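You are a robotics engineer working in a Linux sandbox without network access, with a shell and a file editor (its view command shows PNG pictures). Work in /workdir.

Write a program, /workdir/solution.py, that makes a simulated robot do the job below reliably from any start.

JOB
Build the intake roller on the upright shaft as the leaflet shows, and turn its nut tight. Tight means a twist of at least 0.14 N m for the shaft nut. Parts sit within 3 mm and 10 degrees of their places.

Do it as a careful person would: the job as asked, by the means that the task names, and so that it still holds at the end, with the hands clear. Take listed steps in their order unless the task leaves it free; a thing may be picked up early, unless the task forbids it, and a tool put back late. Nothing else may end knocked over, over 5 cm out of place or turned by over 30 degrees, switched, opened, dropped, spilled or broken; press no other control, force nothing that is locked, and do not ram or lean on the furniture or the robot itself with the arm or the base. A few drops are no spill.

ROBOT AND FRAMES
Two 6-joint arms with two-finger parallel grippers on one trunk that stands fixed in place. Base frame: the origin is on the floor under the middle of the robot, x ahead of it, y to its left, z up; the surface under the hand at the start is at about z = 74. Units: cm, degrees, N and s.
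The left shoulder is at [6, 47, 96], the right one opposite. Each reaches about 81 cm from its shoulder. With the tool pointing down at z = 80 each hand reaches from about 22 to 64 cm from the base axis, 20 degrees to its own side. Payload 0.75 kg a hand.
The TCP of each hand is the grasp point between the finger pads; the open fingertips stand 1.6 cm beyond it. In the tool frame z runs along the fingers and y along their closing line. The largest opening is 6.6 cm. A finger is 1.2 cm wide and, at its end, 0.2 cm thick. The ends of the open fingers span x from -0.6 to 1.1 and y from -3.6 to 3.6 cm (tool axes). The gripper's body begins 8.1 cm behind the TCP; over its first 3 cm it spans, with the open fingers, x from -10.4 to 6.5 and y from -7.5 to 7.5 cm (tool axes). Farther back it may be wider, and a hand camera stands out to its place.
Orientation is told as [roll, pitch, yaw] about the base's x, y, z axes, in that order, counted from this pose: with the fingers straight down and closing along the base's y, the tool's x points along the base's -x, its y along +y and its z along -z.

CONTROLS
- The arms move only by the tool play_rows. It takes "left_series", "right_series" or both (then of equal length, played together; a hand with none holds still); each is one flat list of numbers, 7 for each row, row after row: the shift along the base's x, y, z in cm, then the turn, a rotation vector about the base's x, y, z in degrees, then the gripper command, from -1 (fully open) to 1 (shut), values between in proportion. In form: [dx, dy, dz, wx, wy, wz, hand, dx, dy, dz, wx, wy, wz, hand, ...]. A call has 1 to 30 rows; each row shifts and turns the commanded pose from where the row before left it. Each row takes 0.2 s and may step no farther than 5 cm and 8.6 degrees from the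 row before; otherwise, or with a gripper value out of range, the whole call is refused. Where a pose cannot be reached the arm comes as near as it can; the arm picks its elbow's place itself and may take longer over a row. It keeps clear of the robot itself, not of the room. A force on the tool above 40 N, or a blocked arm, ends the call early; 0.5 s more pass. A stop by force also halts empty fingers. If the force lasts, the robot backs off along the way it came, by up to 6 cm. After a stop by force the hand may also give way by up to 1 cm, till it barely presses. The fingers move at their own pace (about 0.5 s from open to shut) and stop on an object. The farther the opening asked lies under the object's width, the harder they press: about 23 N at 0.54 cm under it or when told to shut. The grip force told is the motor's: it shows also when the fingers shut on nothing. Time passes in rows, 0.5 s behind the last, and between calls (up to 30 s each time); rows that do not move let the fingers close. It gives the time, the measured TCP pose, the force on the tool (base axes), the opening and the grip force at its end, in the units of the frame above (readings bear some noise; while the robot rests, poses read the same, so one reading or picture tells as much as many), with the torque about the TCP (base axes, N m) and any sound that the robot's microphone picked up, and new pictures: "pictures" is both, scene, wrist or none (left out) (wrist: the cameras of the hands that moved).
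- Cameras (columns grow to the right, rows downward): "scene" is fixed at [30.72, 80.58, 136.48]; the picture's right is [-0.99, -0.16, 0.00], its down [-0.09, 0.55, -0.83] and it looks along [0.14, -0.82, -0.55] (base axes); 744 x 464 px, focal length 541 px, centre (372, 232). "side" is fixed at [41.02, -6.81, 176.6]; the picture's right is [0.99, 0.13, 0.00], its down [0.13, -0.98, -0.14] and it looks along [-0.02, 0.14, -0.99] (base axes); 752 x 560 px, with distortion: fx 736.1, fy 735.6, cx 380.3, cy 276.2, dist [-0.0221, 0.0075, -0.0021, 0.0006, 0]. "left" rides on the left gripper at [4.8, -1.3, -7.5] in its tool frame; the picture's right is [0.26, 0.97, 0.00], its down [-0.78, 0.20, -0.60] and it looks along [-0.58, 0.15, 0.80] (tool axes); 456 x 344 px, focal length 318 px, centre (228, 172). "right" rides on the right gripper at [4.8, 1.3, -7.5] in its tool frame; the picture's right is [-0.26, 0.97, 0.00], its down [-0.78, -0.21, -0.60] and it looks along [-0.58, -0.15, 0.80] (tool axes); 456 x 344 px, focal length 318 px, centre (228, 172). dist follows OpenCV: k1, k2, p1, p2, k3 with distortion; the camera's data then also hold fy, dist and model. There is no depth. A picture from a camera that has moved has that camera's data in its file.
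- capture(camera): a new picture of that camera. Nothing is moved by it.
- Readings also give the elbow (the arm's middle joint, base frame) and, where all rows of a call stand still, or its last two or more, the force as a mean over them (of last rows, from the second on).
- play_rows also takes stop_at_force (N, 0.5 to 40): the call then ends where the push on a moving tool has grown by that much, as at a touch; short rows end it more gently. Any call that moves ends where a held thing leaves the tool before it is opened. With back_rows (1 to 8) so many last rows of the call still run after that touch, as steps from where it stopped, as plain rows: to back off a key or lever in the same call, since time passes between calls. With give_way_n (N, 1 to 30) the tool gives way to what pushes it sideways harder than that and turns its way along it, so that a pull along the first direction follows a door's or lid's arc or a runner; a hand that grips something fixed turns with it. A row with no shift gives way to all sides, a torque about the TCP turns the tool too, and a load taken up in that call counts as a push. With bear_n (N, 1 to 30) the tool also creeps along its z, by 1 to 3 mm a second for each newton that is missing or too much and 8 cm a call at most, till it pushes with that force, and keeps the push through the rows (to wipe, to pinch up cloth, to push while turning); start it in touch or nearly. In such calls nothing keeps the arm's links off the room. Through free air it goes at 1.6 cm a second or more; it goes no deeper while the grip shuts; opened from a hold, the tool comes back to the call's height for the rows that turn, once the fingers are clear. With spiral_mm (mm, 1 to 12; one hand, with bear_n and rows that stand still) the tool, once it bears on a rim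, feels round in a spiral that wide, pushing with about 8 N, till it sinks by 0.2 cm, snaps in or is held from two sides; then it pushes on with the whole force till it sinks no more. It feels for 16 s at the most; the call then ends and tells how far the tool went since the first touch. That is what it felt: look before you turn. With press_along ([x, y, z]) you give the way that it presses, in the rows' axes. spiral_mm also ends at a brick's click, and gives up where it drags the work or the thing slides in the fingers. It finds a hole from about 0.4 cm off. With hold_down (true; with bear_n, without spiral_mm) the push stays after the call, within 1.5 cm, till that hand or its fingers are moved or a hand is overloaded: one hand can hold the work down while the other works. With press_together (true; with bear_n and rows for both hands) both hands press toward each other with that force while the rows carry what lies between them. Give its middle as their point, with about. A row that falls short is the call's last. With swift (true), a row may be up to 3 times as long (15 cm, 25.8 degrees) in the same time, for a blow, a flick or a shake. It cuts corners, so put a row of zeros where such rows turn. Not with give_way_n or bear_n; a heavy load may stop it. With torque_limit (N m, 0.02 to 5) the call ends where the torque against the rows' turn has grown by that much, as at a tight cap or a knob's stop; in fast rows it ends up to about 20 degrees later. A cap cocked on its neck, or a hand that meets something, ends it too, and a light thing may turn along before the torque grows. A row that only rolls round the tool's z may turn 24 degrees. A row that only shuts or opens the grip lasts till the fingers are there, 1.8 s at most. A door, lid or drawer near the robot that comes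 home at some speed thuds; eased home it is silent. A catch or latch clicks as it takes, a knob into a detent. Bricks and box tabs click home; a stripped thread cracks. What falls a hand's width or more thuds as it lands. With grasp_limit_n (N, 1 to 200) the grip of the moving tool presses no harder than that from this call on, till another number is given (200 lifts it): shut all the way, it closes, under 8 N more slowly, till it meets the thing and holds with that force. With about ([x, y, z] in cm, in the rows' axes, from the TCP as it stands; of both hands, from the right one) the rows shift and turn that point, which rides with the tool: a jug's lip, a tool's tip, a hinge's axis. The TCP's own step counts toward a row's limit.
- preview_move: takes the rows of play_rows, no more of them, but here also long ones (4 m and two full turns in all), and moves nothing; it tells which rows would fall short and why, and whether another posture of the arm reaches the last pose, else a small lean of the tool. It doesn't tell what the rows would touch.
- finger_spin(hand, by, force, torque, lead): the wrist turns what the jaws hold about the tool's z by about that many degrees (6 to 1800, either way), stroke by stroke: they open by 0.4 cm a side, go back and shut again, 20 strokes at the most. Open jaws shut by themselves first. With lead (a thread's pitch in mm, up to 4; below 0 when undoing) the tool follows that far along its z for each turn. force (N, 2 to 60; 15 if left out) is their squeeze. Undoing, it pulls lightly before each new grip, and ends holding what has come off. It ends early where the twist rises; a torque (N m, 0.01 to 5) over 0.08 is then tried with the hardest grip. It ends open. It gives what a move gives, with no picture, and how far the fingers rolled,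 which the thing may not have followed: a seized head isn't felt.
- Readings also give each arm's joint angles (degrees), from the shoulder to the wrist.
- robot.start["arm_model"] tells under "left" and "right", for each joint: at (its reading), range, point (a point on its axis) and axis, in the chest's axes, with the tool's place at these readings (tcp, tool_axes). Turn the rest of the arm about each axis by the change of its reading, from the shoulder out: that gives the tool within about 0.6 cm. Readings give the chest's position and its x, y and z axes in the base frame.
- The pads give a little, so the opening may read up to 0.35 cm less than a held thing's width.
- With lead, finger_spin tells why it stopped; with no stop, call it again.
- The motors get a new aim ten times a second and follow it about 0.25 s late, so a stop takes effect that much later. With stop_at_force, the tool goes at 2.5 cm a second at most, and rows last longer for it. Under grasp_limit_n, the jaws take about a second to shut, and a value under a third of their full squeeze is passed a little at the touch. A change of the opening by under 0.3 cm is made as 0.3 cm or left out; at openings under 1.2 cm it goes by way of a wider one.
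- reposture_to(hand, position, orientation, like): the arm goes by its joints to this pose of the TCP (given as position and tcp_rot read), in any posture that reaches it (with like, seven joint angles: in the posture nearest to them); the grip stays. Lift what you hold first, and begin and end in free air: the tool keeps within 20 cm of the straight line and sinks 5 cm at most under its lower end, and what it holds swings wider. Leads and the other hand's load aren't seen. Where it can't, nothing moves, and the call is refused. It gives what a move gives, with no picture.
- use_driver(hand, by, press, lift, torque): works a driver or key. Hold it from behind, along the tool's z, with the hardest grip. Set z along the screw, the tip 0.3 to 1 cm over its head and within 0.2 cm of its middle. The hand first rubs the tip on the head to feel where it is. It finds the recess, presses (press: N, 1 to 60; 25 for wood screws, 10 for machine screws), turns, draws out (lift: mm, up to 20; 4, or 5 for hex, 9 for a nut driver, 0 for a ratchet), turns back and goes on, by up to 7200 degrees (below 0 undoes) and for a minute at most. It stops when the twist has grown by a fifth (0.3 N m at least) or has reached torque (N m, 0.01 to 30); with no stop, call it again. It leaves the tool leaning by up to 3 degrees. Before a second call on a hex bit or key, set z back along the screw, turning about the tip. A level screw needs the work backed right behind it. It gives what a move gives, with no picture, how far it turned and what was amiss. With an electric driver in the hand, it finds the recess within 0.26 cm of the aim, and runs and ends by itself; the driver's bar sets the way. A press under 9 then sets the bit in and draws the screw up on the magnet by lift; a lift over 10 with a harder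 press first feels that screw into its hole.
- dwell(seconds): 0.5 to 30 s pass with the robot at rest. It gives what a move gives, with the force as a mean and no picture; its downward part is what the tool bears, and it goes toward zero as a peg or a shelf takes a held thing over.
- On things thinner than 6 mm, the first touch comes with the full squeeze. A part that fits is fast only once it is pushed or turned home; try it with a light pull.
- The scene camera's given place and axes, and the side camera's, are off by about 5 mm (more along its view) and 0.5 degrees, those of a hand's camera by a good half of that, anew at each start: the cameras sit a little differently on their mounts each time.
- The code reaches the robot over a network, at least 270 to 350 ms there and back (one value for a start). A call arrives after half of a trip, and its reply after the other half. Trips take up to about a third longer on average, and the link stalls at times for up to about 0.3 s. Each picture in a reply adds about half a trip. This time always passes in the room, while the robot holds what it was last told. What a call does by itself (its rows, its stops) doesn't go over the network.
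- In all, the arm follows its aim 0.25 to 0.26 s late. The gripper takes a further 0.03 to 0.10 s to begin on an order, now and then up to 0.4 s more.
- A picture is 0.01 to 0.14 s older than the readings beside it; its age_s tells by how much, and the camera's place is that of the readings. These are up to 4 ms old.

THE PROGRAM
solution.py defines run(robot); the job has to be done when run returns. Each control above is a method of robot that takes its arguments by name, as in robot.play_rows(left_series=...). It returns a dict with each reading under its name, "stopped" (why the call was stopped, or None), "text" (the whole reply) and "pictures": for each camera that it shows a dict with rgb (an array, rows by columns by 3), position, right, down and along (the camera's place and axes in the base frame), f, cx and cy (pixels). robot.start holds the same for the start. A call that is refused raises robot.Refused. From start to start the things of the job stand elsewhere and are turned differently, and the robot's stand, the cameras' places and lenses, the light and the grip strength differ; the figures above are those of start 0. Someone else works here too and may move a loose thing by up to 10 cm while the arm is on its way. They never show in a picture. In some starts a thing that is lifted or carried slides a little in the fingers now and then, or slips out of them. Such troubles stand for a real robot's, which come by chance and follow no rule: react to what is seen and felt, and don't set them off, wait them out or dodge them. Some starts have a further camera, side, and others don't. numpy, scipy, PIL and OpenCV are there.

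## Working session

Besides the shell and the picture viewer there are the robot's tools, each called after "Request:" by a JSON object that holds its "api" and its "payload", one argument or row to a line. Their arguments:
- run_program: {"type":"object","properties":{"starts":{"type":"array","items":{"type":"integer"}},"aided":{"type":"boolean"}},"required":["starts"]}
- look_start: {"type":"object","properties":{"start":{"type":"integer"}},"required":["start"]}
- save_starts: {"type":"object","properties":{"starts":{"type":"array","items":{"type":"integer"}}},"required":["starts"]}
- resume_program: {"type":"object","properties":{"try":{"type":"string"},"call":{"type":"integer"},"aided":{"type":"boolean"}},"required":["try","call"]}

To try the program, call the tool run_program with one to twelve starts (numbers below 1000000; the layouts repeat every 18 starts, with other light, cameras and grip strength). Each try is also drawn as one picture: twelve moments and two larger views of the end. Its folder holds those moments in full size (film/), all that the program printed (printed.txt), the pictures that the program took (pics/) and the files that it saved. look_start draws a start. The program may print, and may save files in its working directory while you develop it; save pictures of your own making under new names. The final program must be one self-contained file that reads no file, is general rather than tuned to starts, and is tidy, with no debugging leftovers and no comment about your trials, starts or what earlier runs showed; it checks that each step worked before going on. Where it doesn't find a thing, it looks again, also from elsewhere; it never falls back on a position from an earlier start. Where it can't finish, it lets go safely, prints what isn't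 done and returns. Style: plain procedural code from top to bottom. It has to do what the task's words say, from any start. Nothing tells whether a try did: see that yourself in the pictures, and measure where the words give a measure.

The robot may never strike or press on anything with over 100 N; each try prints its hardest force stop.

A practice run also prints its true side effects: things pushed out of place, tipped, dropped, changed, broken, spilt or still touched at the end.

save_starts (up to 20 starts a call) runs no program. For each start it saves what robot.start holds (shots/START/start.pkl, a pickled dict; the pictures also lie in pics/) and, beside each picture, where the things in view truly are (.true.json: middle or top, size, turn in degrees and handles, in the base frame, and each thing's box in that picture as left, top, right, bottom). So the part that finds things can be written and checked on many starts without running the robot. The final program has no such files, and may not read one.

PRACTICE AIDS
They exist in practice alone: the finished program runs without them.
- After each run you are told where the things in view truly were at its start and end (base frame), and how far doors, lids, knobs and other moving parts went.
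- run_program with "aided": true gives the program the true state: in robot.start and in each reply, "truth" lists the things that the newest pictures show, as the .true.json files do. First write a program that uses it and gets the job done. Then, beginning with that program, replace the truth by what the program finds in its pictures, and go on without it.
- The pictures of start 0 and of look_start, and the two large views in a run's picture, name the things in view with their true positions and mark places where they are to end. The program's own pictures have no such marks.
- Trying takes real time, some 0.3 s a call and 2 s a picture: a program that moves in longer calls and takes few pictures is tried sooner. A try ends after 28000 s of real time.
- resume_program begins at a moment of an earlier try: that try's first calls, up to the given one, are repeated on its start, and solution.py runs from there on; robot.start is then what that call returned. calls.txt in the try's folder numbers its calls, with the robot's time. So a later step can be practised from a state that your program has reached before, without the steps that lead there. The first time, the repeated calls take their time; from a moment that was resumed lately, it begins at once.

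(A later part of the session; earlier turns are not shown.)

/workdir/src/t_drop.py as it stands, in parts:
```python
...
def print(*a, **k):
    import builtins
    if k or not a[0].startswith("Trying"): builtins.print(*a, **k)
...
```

Request:
{"api": "run_program", "payload": {
  "starts": [41,45,95,105,110,112,114,119,122,125,113,123],
  "aided": true
}}

```text
start 41: the program ran to its end; ended at 1250 s after 793 calls; force stops 0; side effects: none; picture: runs/030_start41/film.png
truly, at the start (base frame, cm): belt pulley middle [34.7, -15.0, 74.8], turned 34.0 degrees; black spacer middle [62.0, 24.1, 74.8], turned 152.0 degrees; green intake wheel middle [37.1, 5.5, 75.0], turned 51.0 degrees; black spacer middle [54.6, 25.9, 74.8], turned 93.0 degrees; orange star wheel middle [45.3, -16.9, 74.7], turned -166.0 degrees; black spacer middle [41.8, 17.3, 74.8], turned -156.0 degrees; green intake wheel middle [42.1, 24.7, 75.0], turned 78.0 degrees; roller bearing middle [45.5, 11.1, 74.4], turned -130.0 degrees; shaft nut middle [59.4, -12.2, 74.7], turned 159.0 degrees; roller shaft middle [51.0, 3.0, 83.0], turned -90.0 degrees; worn wheel middle [48.0, -37.0, 75.7], turned -90.0 degrees; output carrier middle [44.5, 41.0, 75.8], turned -50.0 degrees; axle nut middle [52.0, -52.0, 82.4], turned -90.0 degrees; cover nut middle [37.0, 45.0, 74.8], turned -90.0 degrees; new wheel middle [52.0, -52.0, 78.9], turned -90.0 degrees; red fork leg middle [52.0, -54.2, 81.2], turned -89.0 degrees
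truly, at the end (base frame, cm): belt pulley middle [51.0, 3.0, 78.4], turned 23.0 degrees; black spacer middle [51.0, 3.0, 80.1], turned -172.0 degrees; green intake wheel middle [51.0, 3.0, 88.4], turned -36.0 degrees; black spacer middle [51.0, 3.1, 83.7], turned 9.0 degrees; orange star wheel middle [51.0, 3.0, 85.2], turned 143.0 degrees; black spacer middle [51.0, 3.0, 86.6], turned -103.0 degrees; green intake wheel middle [51.0, 3.0, 81.9], turned 143.0 degrees; roller bearing middle [51.0, 3.0, 89.9], turned -93.0 degrees; shaft nut middle [51.0, 3.0, 91.2], turned -76.0 degrees; cover nut middle [37.0, 45.0, 74.8], turned -90.0 degrees; cover nut middle [37.5, 52.0, 74.8], turned -90.0 degrees; output carrier middle [44.5, 41.0, 75.8], turned -50.0 degrees; output bearing middle [45.0, 49.5, 74.5], turned -90.0 degrees; worn wheel middle [48.0, -37.0, 75.7], turned -90.0 degrees; axle nut middle [52.0, -52.0, 82.4], turned -90.0 degrees; planet gear middle [38.0, 58.5, 74.5], turned -90.0 degrees
Trying again: the spacer is not where it was.
The nut bears a twist of 0.25 N m.
The roller is built.

start 45: the program ran to its end; ended at 942 s after 553 calls; force stops 0; side effects: none; picture: runs/030_start45/film.png
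truly, at the start (base frame, cm): belt pulley middle [27.3, -26.5, 74.8], turned 104.0 degrees; black spacer middle [53.8, -7.1, 74.8], turned -169.0 degrees; green intake wheel middle [51.7, -32.4, 75.0], turned -66.0 degrees; black spacer middle [45.3, -36.6, 74.8], turned -68.0 degrees; orange star wheel middle [59.7, -19.6, 74.7], turned -163.0 degrees; black spacer middle [35.9, -26.0, 74.8], turned 31.0 degrees; green intake wheel middle [53.5, 5.4, 75.0], turned 151.0 degrees; roller bearing middle [44.3, -12.7, 74.4], turned -48.0 degrees; shaft nut middle [33.7, -9.1, 74.7], turned 171.0 degrees; roller shaft middle [46.0, -22.0, 83.0], turned -90.0 degrees; output carrier middle [39.5, 16.0, 75.8], turned -50.0 degrees; cover nut middle [32.0, 20.0, 74.8], turned -90.0 degrees; cover nut middle [32.5, 27.0, 74.8], turned -90.0 degrees; output bearing middle [40.0, 24.5, 74.5], turned -90.0 degrees; gearbox cover middle [51.0, 19.5, 74.4], turned -95.0 degrees; planet gear middle [33.0, 33.5, 74.5], turned -90.0 degrees
truly, at the end (base frame, cm): belt pulley middle [46.0, -22.0, 78.4], turned 83.0 degrees; black spacer middle [46.0, -22.0, 86.6], turned 167.0 degrees; green intake wheel middle [46.0, -22.0, 81.9], turned -36.0 degrees; black spacer middle [46.0, -22.0, 80.1], turned -59.0 degrees; orange star wheel middle [46.0, -22.0, 85.2], turned -156.0 degrees; black spacer middle [46.0, -22.0, 83.7], turned -2.0 degrees; green intake wheel middle [46.0, -22.0, 88.4], turned 144.0 degrees; roller bearing middle [46.0, -22.0, 89.9], turned -95.0 degrees; shaft nut middle [46.0, -22.0, 91.2], turned -126.0 degrees; planet gear middle [33.0, 33.5, 74.5], turned -90.0 degrees; cover nut middle [32.5, 27.0, 74.8], turned -90.0 degrees; roller shaft middle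 [46.0, -22.0, 83.0], turned -93.0 degrees; steering motor middle [47.0, 36.0, 79.6], turned -90.0 degrees; cover nut middle [32.0, 20.0, 74.8], turned -90.0 degrees; output bearing middle [40.0, 24.5, 74.5], turned -90.0 degrees; planet cage middle [39.5, 56.0, 75.2], turned -75.0 degrees
The nut bears a twist of 0.26 N m.
The roller is built.

start 95: the program ran to its end; ended at 1317 s after 830 calls; force stops 0; side effects: none; picture: runs/030_start95/film.png
truly, at the start (base frame, cm): belt pulley middle [34.7, -15.1, 74.8], turned 34.0 degrees; black spacer middle [62.0, 24.0, 74.8], turned 152.0 degrees; green intake wheel middle [37.1, 5.5, 75.0], turned 51.0 degrees; black spacer middle [54.6, 25.9, 74.8], turned 93.0 degrees; orange star wheel middle [45.3, -16.9, 74.7], turned -166.0 degrees; black spacer middle [41.8, 17.3, 74.8], turned -156.0 degrees; green intake wheel middle [42.1, 24.7, 75.0], turned 78.0 degrees; roller bearing middle [45.5, 11.1, 74.4], turned -130.0 degrees; shaft nut middle [59.4, -12.2, 74.7], turned 159.0 degrees; roller shaft middle [51.0, 3.0, 83.0], turned -90.0 degrees
truly, at the end (base frame, cm): belt pulley middle [51.0, 3.0, 78.4], turned 23.0 degrees; black spacer middle [51.0, 3.0, 80.1], turned 86.0 degrees; green intake wheel middle [51.0, 3.0, 88.4], turned -36.0 degrees; black spacer middle [51.0, 3.0, 83.7], turned 9.0 degrees; orange star wheel middle [51.0, 3.0, 85.2], turned 143.0 degrees; black spacer middle [51.0, 3.0, 86.6], turned -105.0 degrees; green intake wheel middle [51.0, 3.0, 81.9], turned 144.0 degrees; roller bearing middle [51.0, 3.0, 89.9], turned -93.0 degrees; shaft nut middle [51.0, 3.0, 91.2], turned -69.0 degrees; cover nut middle [37.0, 45.0, 74.8], turned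 -90.0 degrees; cover nut middle [37.5, 52.0, 74.8], turned -90.0 degrees; output carrier middle [44.5, 41.0, 75.8], turned -50.0 degrees; worn wheel middle [48.0, -37.0, 75.7], turned -90.0 degrees; axle nut middle [52.0, -52.0, 82.4], turned -90.0 degrees; output bearing middle [45.0, 49.5, 74.5], turned -90.0 degrees; planet gear middle [38.0, 58.5, 74.5], turned -90.0 degrees
The nut bears a twist of 0.19 N m.
The roller is built.

start 105: the program ran to its end; ended at 1180 s after 748 calls; force stops 0; side effects: none; picture: runs/030_start105/film.png
truly, at the start (base frame, cm): belt pulley middle [36.8, 16.0, 74.8], turned 173.0 degrees; black spacer middle [35.7, 26.0, 74.8], turned -133.0 degrees; green intake wheel middle [41.3, 31.7, 75.0], turned 89.0 degrees; black spacer middle [47.2, 11.1, 74.8], turned 12.0 degrees; orange star wheel middle [33.8, 3.6, 74.7], turned 175.0 degrees; black spacer middle [28.3, -5.4, 74.8], turned -6.0 degrees; green intake wheel middle [45.1, -8.1, 75.0], turned 171.0 degrees; roller bearing middle [61.0, 6.1, 74.4], turned 126.0 degrees; shaft nut middle [46.7, 16.2, 74.7], turned 85.0 degrees; roller shaft middle [46.0, 3.0, 83.0], turned -90.0 degrees; worn wheel middle [43.0, -37.0, 75.7], turned -90.0 degrees; output carrier middle [39.5, 41.0, 75.8], turned -50.0 degrees
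truly, at the end (base frame, cm): belt pulley middle [46.0, 3.0, 78.4], turned -98.0 degrees; black spacer middle [46.0, 3.0, 83.7], turned 127.0 degrees; green intake wheel middle [46.0, 3.0, 81.9], turned 142.0 degrees; black spacer middle [46.0, 3.0, 86.6], turned 49.0 degrees; orange star wheel middle [46.0, 3.0, 85.2], turned -158.0 degrees; black spacer middle [46.0, 3.0, 80.1], turned 7.0 degrees; green intake wheel middle [46.0, 3.0, 88.4], turned 142.0 degrees; roller bearing middle [46.0, 3.0, 89.9], turned 83.0 degrees; shaft nut middle [46.0, 3.0, 91.2], turned 65.0 degrees; output carrier middle [39.5, 41.0, 75.8], turned -50.0 degrees; axle nut middle [47.0, -52.0, 82.4], turned -90.0 degrees; worn wheel middle [43.0, -37.0, 75.7], turned -90.0 degrees; red fork leg middle [47.0, -54.2, 81.2], turned -89.0 degrees; new wheel middle [47.0, -52.0, 78.9], turned -90.0 degrees; gearbox cover middle [51.0, 44.5, 74.4], turned -95.0 degrees; steering motor middle [47.0, 61.0, 79.6], turned -90.0 degrees
Trying again: the pulley is not where it was.
The nut bears a twist of 0.27 N m.
The roller is built.

start 110: the program ran to its end; ended at 1041 s after 587 calls; force stops 0; side effects: none; picture: runs/030_start110/film.png
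truly, at the start (base frame, cm): belt pulley middle [32.9, 22.0, 74.8], turned 62.0 degrees; black spacer middle [27.4, -1.7, 74.8], turned 111.0 degrees; green intake wheel middle [43.6, 19.4, 75.0], turned -54.0 degrees; black spacer middle [26.0, -8.8, 74.8], turned -37.0 degrees; orange star wheel middle [46.4, -23.3, 74.7], turned -92.0 degrees; black spacer middle [35.9, -14.2, 74.8], turned -15.0 degrees; green intake wheel middle [43.8, 6.9, 75.0], turned -8.0 degrees; roller bearing middle [23.1, -27.1, 74.4], turned 164.0 degrees; shaft nut middle [37.4, 8.2, 74.7], turned -102.0 degrees; roller shaft middle [36.0, -2.0, 83.0], turned -90.0 degrees; output carrier middle [29.5, 36.0, 75.8], turned -50.0 degrees; gearbox cover middle [41.0, 39.5, 74.4], turned -95.0 degrees; cover nut middle [22.0, 40.0, 74.8], turned -90.0 degrees; output bearing middle [30.0, 44.5, 74.5], turned -90.0 degrees; roller leaflet middle [67.3, 4.6, 87.3], turned -85.0 degrees; cover nut middle [22.5, 47.0, 74.8], turned -90.0 degrees
truly, at the end (base frame, cm): belt pulley middle [36.0, -2.0, 78.4], turned 87.0 degrees; black spacer middle [36.0, -2.0, 83.7], turned 131.0 degrees; green intake wheel middle [36.0, -2.0, 88.4], turned -33.0 degrees; black spacer middle [35.9, -2.0, 86.6], turned -77.0 degrees; orange star wheel middle [36.0, -2.0, 85.2], turned -33.0 degrees; green intake wheel middle [36.0, -2.0, 81.9], turned -32.0 degrees; roller bearing middle [36.0, -2.0, 89.9], turned 87.0 degrees; shaft nut middle [36.0, -2.0, 91.2], turned 1.0 degrees; cover nut middle [22.0, 40.0, 74.8], turned -90.0 degrees; output carrier middle [29.5, 36.0, 75.8], turned -50.0 degrees; cover nut middle [22.5, 47.0, 74.8], turned -90.0 degrees; worn wheel middle [33.0, -42.0,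 75.7], turned -90.0 degrees; axle nut middle [37.0, -57.0, 82.4], turned -90.0 degrees; steering motor middle [37.0, 56.0, 79.6], turned -90.0 degrees; red fork leg middle [37.0, -59.2, 81.2], turned -89.0 degrees; gearbox cover middle [41.0, 39.5, 74.4], turned -95.0 degrees
The nut bears a twist of 0.32 N m.
The roller is built.

start 112: the program ran to its end; ended at 1076 s after 654 calls; force stops 0; side effects: none; picture: runs/030_start112/film.png
truly, at the start (base frame, cm): belt pulley middle [59.5, -23.7, 74.8], turned -113.0 degrees; black spacer middle [60.3, -12.3, 74.8], turned 58.0 degrees; green intake wheel middle [40.4, 7.9, 75.0], turned 138.0 degrees; black spacer middle [55.9, -0.8, 74.8], turned -29.0 degrees; orange star wheel middle [51.5, -25.8, 74.7], turned -116.0 degrees; black spacer middle [55.3, 24.4, 74.8], turned -31.0 degrees; green intake wheel middle [29.2, 9.1, 75.0], turned -109.0 degrees; roller bearing middle [37.8, -21.7, 74.4], turned 169.0 degrees; shaft nut middle [31.4, -3.5, 74.7], turned -89.0 degrees; roller shaft middle [46.0, -2.0, 83.0], turned -90.0 degrees; output carrier middle [39.5, 36.0, 75.8], turned -50.0 degrees; cover nut middle [32.0, 40.0, 74.8], turned -90.0 degrees; worn wheel middle [43.0, -42.0, 75.7], turned -90.0 degrees; gearbox cover middle [51.0, 39.5, 74.4], turned -95.0 degrees
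truly, at the end (base frame, cm): belt pulley middle [46.0, -2.0, 78.4], turned -97.0 degrees; black spacer middle [46.0, -2.0, 80.1], turned 63.0 degrees; green intake wheel middle [46.0, -2.0, 88.4], turned 143.0 degrees; black spacer middle [46.0, -2.0, 86.6], turned 51.0 degrees; orange star wheel middle [46.0, -2.0, 85.2], turned -37.0 degrees; black spacer middle [46.0, -2.0, 83.7], turned -89.0 degrees; green intake wheel middle [46.0, -2.0, 81.9], turned -157.0 degrees; roller bearing middle [46.0, -2.0, 89.9], turned 84.0 degrees; shaft nut middle [46.0, -2.0, 91.2], turned -104.0 degrees; cover nut middle [32.0, 40.0, 74.8], turned -90.0 degrees; cover nut middle [32.5, 47.0, 74.8], turned -90.0 degrees; output carrier middle [39.5, 36.0, 75.8], turned -50.0 degrees; output bearing middle [40.0, 44.5, 74.5], turned -90.0 degrees; planet gear middle [33.0, 53.5, 74.5], turned -90.0 degrees; worn wheel middle [43.0, -42.0, 75.7], turned -90.0 degrees; axle nut middle [47.0, -57.0, 82.4], turned -90.0 degrees
The nut bears a twist of 0.24 N m.
The roller is built.

start 114: the program ran to its end; ended at 1290 s after 762 calls; force stops 0; side effects: none; picture: runs/030_start114/film.png
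truly, at the start (base frame, cm): belt pulley middle [40.4, 10.7, 74.8], turned -60.0 degrees; black spacer middle [46.7, 10.0, 74.8], turned -88.0 degrees; green intake wheel middle [31.4, -2.8, 75.0], turned -45.0 degrees; black spacer middle [41.6, 19.1, 74.8], turned 163.0 degrees; orange star wheel middle [29.0, -15.1, 74.7], turned -172.0 degrees; black spacer middle [48.5, 5.9, 74.8], turned -96.0 degrees; green intake wheel middle [54.0, 12.4, 75.0], turned 153.0 degrees; roller bearing middle [32.9, 11.9, 74.4], turned 24.0 degrees; shaft nut middle [52.0, -14.2, 74.7], turned 88.0 degrees; roller shaft middle [46.0, -2.0, 83.0], turned -90.0 degrees; output carrier middle [39.5, 36.0, 75.8], turned -50.0 degrees; cover nut middle [32.0, 40.0, 74.8], turned -90.0 degrees; worn wheel middle [43.0, -42.0, 75.7], turned -90.0 degrees; gearbox cover middle [51.0, 39.5, 74.4], turned -95.0 degrees; output bearing middle [40.0, 44.5, 74.5], turned -90.0 degrees; cover nut middle [32.5, 47.0, 74.8], turned -90.0 degrees
truly, at the end (base frame, cm): belt pulley middle [46.0, -2.0, 78.4], turned -97.0 degrees; black spacer middle [46.0, -2.0, 86.6], turned -177.0 degrees; green intake wheel middle [46.0, -2.0, 81.9], turned -97.0 degrees; black spacer middle [45.9, -2.0, 83.7], turned 74.0 degrees; orange star wheel middle [46.0, -2.0, 85.2], turned -97.0 degrees; black spacer middle [46.0, -2.0, 80.1], turned -157.0 degrees; green intake wheel middle [46.0, -2.0, 88.4], turned 144.0 degrees; roller bearing middle [46.0, -2.0, 89.9], turned 24.0 degrees; shaft nut middle [46.0, -2.0, 91.2], turned 127.0 degrees; cover nut middle [32.0, 40.0, 74.8], turned -90.0 degrees; cover nut middle [32.5, 47.0, 74.8], turned -90.0 degrees; output carrier middle [39.5, 36.0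, 75.8], turned -50.0 degrees; worn wheel middle [43.0, -42.0, 75.7], turned -90.0 degrees; axle nut middle [47.0, -57.0, 82.4], turned -90.0 degrees; red fork leg middle [47.0, -59.2, 81.2], turned -89.0 degrees; steering motor middle [47.0, 56.0, 79.6], turned -90.0 degrees
Trying again: the right arm was stopped.
The nut bears a twist of 0.28 N m.
The roller is built.

start 119: the program ran to its end; ended at 1284 s after 745 calls; force stops 0; side effects: none; picture: runs/030_start119/film.png
truly, at the start (base frame, cm): belt pulley middle [30.1, -27.9, 74.8], turned -12.0 degrees; black spacer middle [30.8, 6.2, 74.8], turned 37.0 degrees; green intake wheel middle [57.6, 13.3, 75.0], turned 64.0 degrees; black spacer middle [55.7, -4.8, 74.8], turned 101.0 degrees; orange star wheel middle [49.0, -18.1, 74.7], turned -38.0 degrees; black spacer middle [57.0, -14.8, 74.8], turned -39.0 degrees; green intake wheel middle [37.4, 18.9, 75.0], turned -103.0 degrees; roller bearing middle [36.8, -16.3, 74.4], turned -142.0 degrees; shaft nut middle [57.6, -26.2, 74.7], turned 90.0 degrees; roller shaft middle [46.0, -7.0, 83.0], turned -90.0 degrees; worn wheel middle [43.0, -47.0, 75.7], turned -90.0 degrees; output carrier middle [39.5, 31.0, 75.8], turned -50.0 degrees; cover nut middle [32.0, 35.0, 74.8], turned -90.0 degrees
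truly, at the end (base frame, cm): belt pulley middle [46.0, -7.0, 78.4], turned 84.0 degrees; black spacer middle [46.0, -7.0, 80.1], turned 9.0 degrees; green intake wheel middle [46.0, -7.0, 88.4], turned 24.0 degrees; black spacer middle [46.0, -7.0, 86.6], turned 122.0 degrees; orange star wheel middle [46.0, -7.0, 85.2], turned -36.0 degrees; black spacer middle [46.0, -7.0, 83.7], turned -33.0 degrees; green intake wheel middle [46.0, -7.0, 81.9], turned -156.0 degrees; roller bearing middle [46.0, -7.0, 89.9], turned -93.0 degrees; shaft nut middle [46.0, -7.0, 91.2], turned 171.0 degrees; output carrier middle [39.5, 31.0, 75.8], turned -50.0 degrees; worn wheel middle [43.0, -47.0, 75.7], turned -90.0 degrees; axle nut middle [47.0, -62.0, 82.4], turned -90.0 degrees; gearbox cover middle [51.0, 34.5, 74.4], turned -95.0 degrees; red fork leg middle [47.0, -64.2, 81.2], turned -89.0 degrees; new wheel middle [47.0, -62.0, 78.9], turned -90.0 degrees; roller shaft middle [46.0, -7.0, 83.0], turned -92.0 degrees
The nut bears a twist of 0.26 N m.
The roller is built.

start 122: the program ran to its end; ended at 1066 s after 638 calls; force stops 0; side effects: none; picture: runs/030_start122/film.png
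truly, at the start (base frame, cm): belt pulley middle [51.4, -9.8, 74.8], turned 111.0 degrees; black spacer middle [51.2, 22.1, 74.8], turned -12.0 degrees; green intake wheel middle [47.5, 36.3, 75.0], turned -146.0 degrees; black spacer middle [55.2, 14.2, 74.8], turned -49.0 degrees; orange star wheel middle [48.5, 1.0, 74.7], turned 132.0 degrees; black spacer middle [37.2, 8.3, 74.8], turned 114.0 degrees; green intake wheel middle [30.3, 13.5, 75.0], turned -155.0 degrees; roller bearing middle [39.3, -13.1, 74.4], turned -102.0 degrees; shaft nut middle [40.4, -4.2, 74.7], turned 47.0 degrees; roller shaft middle [46.0, 8.0, 83.0], turned -90.0 degrees; worn wheel middle [43.0, -32.0, 75.7], turned -90.0 degrees
truly, at the end (base frame, cm): belt pulley middle [46.0, 8.0, 78.4], turned 143.0 degrees; black spacer middle [46.0, 8.0, 83.7], turned -37.0 degrees; green intake wheel middle [46.0, 8.0, 88.4], turned -157.0 degrees; orange star wheel middle [46.0, 8.0, 85.2], turned 83.0 degrees; black spacer middle [46.0, 8.0, 86.6], turned 119.0 degrees; green intake wheel middle [46.0, 8.0, 81.9], turned -156.0 degrees; roller bearing middle [46.0, 8.0, 89.9], turned -96.0 degrees; shaft nut middle [46.0, 8.0, 91.2], turned 125.0 degrees; cover nut middle [32.0, 50.0, 74.8], turned -90.0 degrees; axle nut middle [47.0, -47.0, 82.4], turned -90.0 degrees; output carrier middle [39.5, 46.0, 75.8], turned -50.0 degrees; red fork leg middle [47.0, -49.2, 81.2], turned -89.0 degrees; worn wheel middle [43.0, -32.0, 75.7], turned -90.0 degrees; cover nut middle [32.5, 57.0, 74.8], turned -90.0 degrees; new wheel middle [47.0, -47.0, 78.9], turned -90.0 degrees; output bearing middle [40.0, 54.5, 74.5], turned -90.0 degrees
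The nut bears a twist of 0.28 N m.
The roller is built.

start 125: the program ran to its end; ended at 1202 s after 730 calls; force stops 0; side effects: none; picture: runs/030_start125/film.png
truly, at the start (base frame, cm): belt pulley middle [29.8, -25.6, 74.8], turned 132.0 degrees; black spacer middle [59.2, -2.4, 74.8], turned -145.0 degrees; green intake wheel middle [58.9, 8.2, 75.0], turned -38.0 degrees; black spacer middle [49.1, -15.2, 74.8], turned -24.0 degrees; orange star wheel middle [61.8, -18.0, 74.7], turned 114.0 degrees; black spacer middle [38.5, 13.1, 74.8], turned 158.0 degrees; green intake wheel middle [29.1, -3.9, 75.0], turned -128.0 degrees; roller bearing middle [46.9, 4.9, 74.4], turned -42.0 degrees; shaft nut middle [43.7, -31.6, 74.7], turned -78.0 degrees; roller shaft middle [46.0, -7.0, 83.0], turned -90.0 degrees; output carrier middle [39.5, 31.0, 75.8], turned -50.0 degrees; worn wheel middle [43.0, -47.0, 75.7], turned -90.0 degrees; cover nut middle [32.0, 35.0, 74.8], turned -90.0 degrees; gearbox cover middle [51.0, 34.5, 74.4], turned -95.0 degrees; output bearing middle [40.0, 39.5, 74.5], turned -90.0 degrees; axle nut middle [47.0, -62.0, 82.4], turned -90.0 degrees
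truly, at the end (base frame, cm): belt pulley middle [46.0, -7.0, 78.4], turned 24.0 degrees; black spacer middle [46.0, -7.0, 86.6], turned -76.0 degrees; green intake wheel middle [46.0, -7.0, 88.4], turned -36.0 degrees; black spacer middle [46.0, -7.0, 80.1], turned -55.0 degrees; orange star wheel middle [46.0, -7.0, 85.2], turned 144.0 degrees; black spacer middle [46.0, -7.0, 83.7], turned 132.0 degrees; green intake wheel middle [46.0, -7.0, 81.9], turned 143.0 degrees; roller bearing middle [46.0, -7.0, 89.9], turned -36.0 degrees; shaft nut middle [46.0, -7.0, 91.2], turned 0.0 degrees; cover nut middle [32.0, 35.0, 74.8], turned -90.0 degrees; cover nut middle [32.5, 42.0, 74.8], turned -90.0 degrees; planet gear middle [33.0, 48.5, 74.5], turned -90.0 degrees; output bearing middle [40.0, 39.5, 74.5], turned -90.0 degrees; output carrier middle [39.5, 31.0, 75.8], turned -50.0 degrees; worn wheel middle [43.0, -47.0, 75.7], turned -90.0 degrees; steering motor middle [47.0, 51.0, 79.6], turned -90.0 degrees
Trying again: the wheel is not where it was.
The nut bears a twist of 0.33 N m.
The roller is built.

start 113: the program ran to its end; ended at 1324 s after 763 calls; force stops 0; side effects: none; picture: runs/030_start113/film.png
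truly, at the start (base frame, cm): belt pulley middle [34.7, -15.0, 74.8], turned 34.0 degrees; black spacer middle [62.0, 24.1, 74.8], turned 152.0 degrees; green intake wheel middle [37.1, 5.5, 75.0], turned 51.0 degrees; black spacer middle [54.6, 25.9, 74.8], turned 93.0 degrees; orange star wheel middle [45.3, -16.9, 74.7], turned -166.0 degrees; black spacer middle [41.8, 17.3, 74.8], turned -156.0 degrees; green intake wheel middle [42.1, 24.7, 75.0], turned 78.0 degrees; roller bearing middle [45.5, 11.1, 74.4], turned -130.0 degrees; shaft nut middle [59.4, -12.2, 74.7], turned 159.0 degrees; roller shaft middle [51.0, 3.0, 83.0], turned -90.0 degrees; worn wheel middle [48.0, -37.0, 75.7], turned -90.0 degrees; axle nut middle [52.0, -52.0, 82.4], turned -90.0 degrees; new wheel middle [52.0, -52.0, 78.9], turned -90.0 degrees; red fork leg middle [52.0, -54.2, 81.2], turned -89.0 degrees
truly, at the end (base frame, cm): belt pulley middle [51.0, 3.0, 78.4], turned 23.0 degrees; black spacer middle [51.0, 3.0, 80.1], turned 87.0 degrees; green intake wheel middle [51.0, 3.0, 88.4], turned -36.0 degrees; black spacer middle [50.9, 3.0, 83.7], turned 9.0 degrees; orange star wheel middle [51.0, 3.0, 85.2], turned 84.0 degrees; black spacer middle [51.0, 3.0, 86.6], turned -104.0 degrees; green intake wheel middle [51.0, 3.0, 81.9], turned 143.0 degrees; roller bearing middle [51.0, 3.0, 89.9], turned -95.0 degrees; shaft nut middle [51.0, 3.0, 91.2], turned -71.0 degrees; cover nut middle [37.0, 45.0, 74.8], turned -90.0 degrees; cover nut middle [37.5, 52.0, 74.8], turned -90.0 degrees; output carrier middle [44.5, 41.0, 75.8], turned -50.0 degrees; worn wheel middle [48.0, -37.0, 75.7], turned -90.0 degrees; axle nut middle [52.0, -52.0, 82.4], turned -90.0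 degrees; output bearing middle [45.0, 49.5, 74.5], turned -90.0 degrees; red fork leg middle [52.0, -54.2, 81.2], turned -89.0 degrees
Trying again: the left arm was stopped.
The nut bears a twist of 0.21 N m.
The roller is built.

start 123: the program ran to its end; ended at 1095 s after 681 calls; force stops 0; side effects: none; picture: runs/030_start123/film.png
truly, at the start (base frame, cm): belt pulley middle [36.8, 16.0, 74.8], turned 173.0 degrees; black spacer middle [35.7, 26.0, 74.8], turned -133.0 degrees; green intake wheel middle [41.3, 31.7, 75.0], turned 89.0 degrees; black spacer middle [47.2, 11.1, 74.8], turned 12.0 degrees; orange star wheel middle [33.8, 3.6, 74.7], turned 175.0 degrees; black spacer middle [28.3, -5.4, 74.8], turned -6.0 degrees; green intake wheel middle [45.1, -8.1, 75.0], turned 171.0 degrees; roller bearing middle [61.0, 6.1, 74.4], turned 126.0 degrees; shaft nut middle [46.7, 16.3, 74.7], turned 85.0 degrees; roller shaft middle [46.0, 3.0, 83.0], turned -90.0 degrees; worn wheel middle [43.0, -37.0, 75.7], turned -90.0 degrees; output carrier middle [39.5, 41.0, 75.8], turned -50.0 degrees; cover nut middle [32.0, 45.0, 74.8], turned -90.0 degrees
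truly, at the end (base frame, cm): belt pulley middle [46.0, 3.0, 78.4], turned 85.0 degrees; black spacer middle [46.0, 3.0, 83.7], turned 130.0 degrees; green intake wheel middle [46.0, 3.0, 81.9], turned 145.0 degrees; black spacer middle [46.0, 3.0, 86.6], turned 51.0 degrees; orange star wheel middle [46.0, 3.0, 85.2], turned -154.0 degrees; black spacer middle [46.0, 3.1, 80.1], turned 10.0 degrees; green intake wheel middle [46.0, 3.0, 88.4], turned 146.0 degrees; roller bearing middle [46.0, 3.0, 89.9], turned 88.0 degrees; shaft nut middle [46.0, 3.0, 91.2], turned 68.0 degrees; cover nut middle [32.0, 45.0, 74.8], turned -90.0 degrees; output carrier middle [39.5, 41.0, 75.8], turned -50.0 degrees; cover nut middle [32.5, 52.0, 74.8], turned -90.0 degrees; axle nut middle [47.0, -52.0, 82.4], turned -90.0 degrees; worn wheel middle [43.0, -37.0, 75.7], turned -90.0 degrees; output bearing middle [40.0, 49.5, 74.5], turned -90.0 degrees; red fork leg middle [47.0, -54.2, 81.2], turned -89.0 degrees
The nut bears a twist of 0.34 N m.
The roller is built.
```

```bash
cd /workdir; cat > t32.py <<'EOF'
import glob,re,sys
for d in sorted(glob.glob('/workdir/runs/%s_*'%sys.argv[1])):
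    out=[]; tw=[]; lean=''; g=0; sets=[]; rg=0
    for l in open(d+'/dbg.txt'):
        if l.startswith('nut lean'): r=eval(l[9:]); lean=max(r)
        if l.startswith('nut set'): sets.append(l.split(']')[0].split()[-1])
        if l.startswith('REGRIP'): rg+=1
        if l.startswith('  turned'): tw.append(float(l.split()[3])); g=l.split()[-1]
        if l.startswith('    truth'):
            t=dict(eval(l[l.index('['):l.index(']')+1])); ref=t.get('belt pulley',t.get('roller bearing'))
            out.append('%s:%.2f'%('%d'%((t['shaft nut']-ref)%360) if 'shaft nut' in t and ref is not None else '?',max(tw))); tw=[]
        if l.startswith('nut at'): h=l.split(']')[0].split()[-1]; tw=[]
    if out: print(d[-3:],lean,'grip',g,'set',*sets,'regrip',rg,'h',h,*out[-8:])
EOF
python3 t32.py 030; for s in 114 113; do n=$(grep -n '^STOPPED' runs/030_start$s/dbg.txt | sed -n 1p | cut -d: -f1); sed -n "$((n-4)),+40p" runs/030_start$s/dbg.txt | grep -v -e keep -e '^  steer' -e TRUTH -e '^travel' | cut -c1-150 | head -11; done
```

```text
105 (9, -15) grip 33.0 set -0.02 regrip 0 h 16.4 217:0.05 174:0.13 163:0.19 163:0.27 162:0.23 162:0.21 162:0.25 162:0.27
110 (9, -5) grip 33.2 set 0.05 regrip 0 h 16.41 110:0.05 292:0.17 283:0.19 275:0.24 275:0.26 275:0.29 275:0.32 276:0.27
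112 (9, -20) grip 27.9 set -0.06 regrip 0 h 16.42 15:0.05 355:0.18 354:0.14 355:0.24 354:0.19 351:0.16 351:0.15 352:0.17
113 (9, -30) grip 27.7 set -0.14 regrip 0 h 16.35 321:0.00 263:0.21 264:0.13 264:0.16 265:0.16 264:0.16 264:0.18 265:0.09
114 (9, -20) grip 31.4 set -0.12 regrip 0 h 16.35 317:0.04 238:0.11 231:0.19 223:0.28 223:0.25 224:0.22 223:0.24 224:0.23
119 (9, -5) grip 28.1 set 0.08 regrip 0 h 16.42 110:0.06 92:0.15 85:0.26 87:0.22 87:0.19 87:0.21 86:0.22 87:0.26
122 (9, -5) grip 33.2 set 0.09 regrip 0 h 16.36 76:0.03 348:0.21 341:0.28 340:0.20 342:0.22 341:0.25 342:0.23 342:0.27
123 (9, -15) grip 33.1 set -0.08 regrip 0 h 16.35 31:0.04 352:0.16 345:0.24 342:0.26 341:0.31 342:0.29 341:0.34 341:0.24
125 (9, -5) grip 31.8 set -0.05 regrip 0 h 16.43 45:0.06 348:0.18 339:0.26 335:0.26 335:0.26 336:0.29 336:0.33 336:0.29
t41 (9, -30) grip 22.9 set 0.07 regrip 0 h 16.46 263:0.14 263:0.14 264:0.13 263:0.14 260:0.19 261:0.10 261:0.17 261:0.25
t45 (9, -5) grip 22.0 set -0.16 regrip 0 h 16.45 343:0.09 166:0.11 155:0.19 154:0.21 156:0.18 155:0.19 151:0.21 151:0.26
t95 (9, -30) grip 29.0 set 0. regrip 0 h 16.43 266:0.17 267:0.19 268:0.13 267:0.14 267:0.16 268:0.14 268:0.17 268:0.14
load bearing [0.03 0.04 0.01] [ 0.13 -0.51 -0.5 ] 0.78 held [ 0.24 -0.03  2.06] 2.74
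  low way 2
STOPPED stopped in row 8 (right hand): the held thing left the tool; the commanded pose is now the measured one ["right joints allow a turn about the 
MISHAP the right arm was stopped @424 23:51
on shaft? bearing rate 0.00 None
on shaft? bearing rate 0.00 None
on tip? [0.4, 0.0, 0.0, 0.0, 0.0, 0.0, np.float64(0.02)] 24.506486943434638 [-0.56  0.74 16.1 ]
EXAMINE bearing [35.61 -1.45 74.43] [-0.02 -0.07  0.43] tilt 1 0.83 3 @452 23:53
PICK bearing right 62 20 tilt 0 @452 23:53
see bearing [ 0.05  0.03 -0.04] 0.76
see bearing [ 0.04 -0.01 -0.05] 0.73
load star [ 0. -0. -0.] [0.1  0.06 0.02] 0.81 held [ 0.47 -0.01  2.12] 5.64
HEARD heard: thud @246 23:44
STOPPED stopped in row 2 (left hand): the held thing left the tool; the commanded pose is now the measured one ["left joints allow a turn about the to
MISHAP the left arm was stopped @246 23:44
on shaft? star rate 0.00 None
on shaft? star rate 0.00 None
on tip? [0.4, 0.0, 0.0, 0.0, 0.0, np.float64(0.14), np.float64(0.02)] 31.267597859171705 [ 1.6   0.68 18.79]
EXAMINE star [55.09 -8.04 74.01] [-0.07 -0.02  0.74] tilt 0 0.79 3 @274 23:45
PICK star right 1 25 tilt 0 @275 23:45
see star [-0.05 -0.    0.04] 0.75
see star [0.01 0.01 0.04] 0.7
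```

```bash
cd /workdir && ls && wc -l src/*.py && cat mkfinal.py && cat mk.sh
```

```text
__pycache__
ba.py
col.pkl
deck.pkl
dv.py
final.py
fitk.py
fitk2.py
fitk2b.py
lib0.py
lint.py
mem.txt
mk.sh
mkfinal.py
mkstate.py
mont.py
onshaft_idx.pkl
ov.py
pics
plot.py
runs
sheet.py
shots
show.py
solution.py
spots.pkl
src
st12.pkl
start0
t1.py
t10.py
t11.py
t12.py
t13.py
t14.py
t15.py
t16.py
t17.py
t18.py
t19.py
t2.py
t20.py
t21.py
t22.py
t23.py
t24.py
t25.py
t26.py
t27.py
t28.py
t29.py
t3.py
t30.py
t31.py
t32.py
t4.py
t5.py
t6.py
t7.py
t8.py
t9.py
v
   126 src/a_kin.py
   112 src/b_move.py
    92 src/c_calib.py
   203 src/d_vision.py
   304 src/d_wfind.py
    88 src/dev.py
   311 src/e_plan.py
   486 src/f_steps.py
    38 src/g_main.py
    32 src/t_drop.py
    62 src/t_e1.py
    13 src/t_e2.py
    22 src/t_e3.py
    19 src/t_e4.py
    25 src/t_e5.py
    24 src/t_e6.py
    35 src/t_e7.py
    28 src/t_e8.py
    26 src/t_e9.py
    17 src/t_main.py
     0 src/t_none.py
    17 src/t_p1.py
    48 src/t_survey.py
    78 src/t_x1.py
  2206 total
"""final.py = the sources without dev statements"""
import ast, glob, re
DEVCALLS = ('say', 'keep', 'dev_probe', 'dev_truth', 'checkpoint', 'finish')
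def is_dev(node):
    return isinstance(node, ast.Expr) and any(isinstance(n, ast.Call) and isinstance(n.func, ast.Name) and n.func.id in DEVCALLS for n in ast.walk(node))
parts = []
for f in sorted(glob.glob('src/[a-r]_*.py')):
    src = open(f).read(); lines = src.split('\n'); drop = {i for i, l in enumerate(lines) if l.rstrip().endswith('#DEV')}
    stmts = [n for n in ast.walk(ast.parse(src)) if isinstance(n, ast.stmt)]
    for n in stmts:
        if is_dev(n):
            assert all(is_dev(m) for m in stmts if m.lineno == n.lineno), (f, n.lineno)
            drop |= set(range(n.lineno - 1, n.end_lineno))
    parts.append('\n'.join(l for i, l in enumerate(lines) if i not in drop).strip('\n'))
open('final.py', 'w').write('\n\n\n'.join(parts) + '\n')
#!/bin/sh
cd /workdir && cat src/[a-r]_*.py src/dev.py src/$1 > solution.py && python3 -m py_compile solution.py
```

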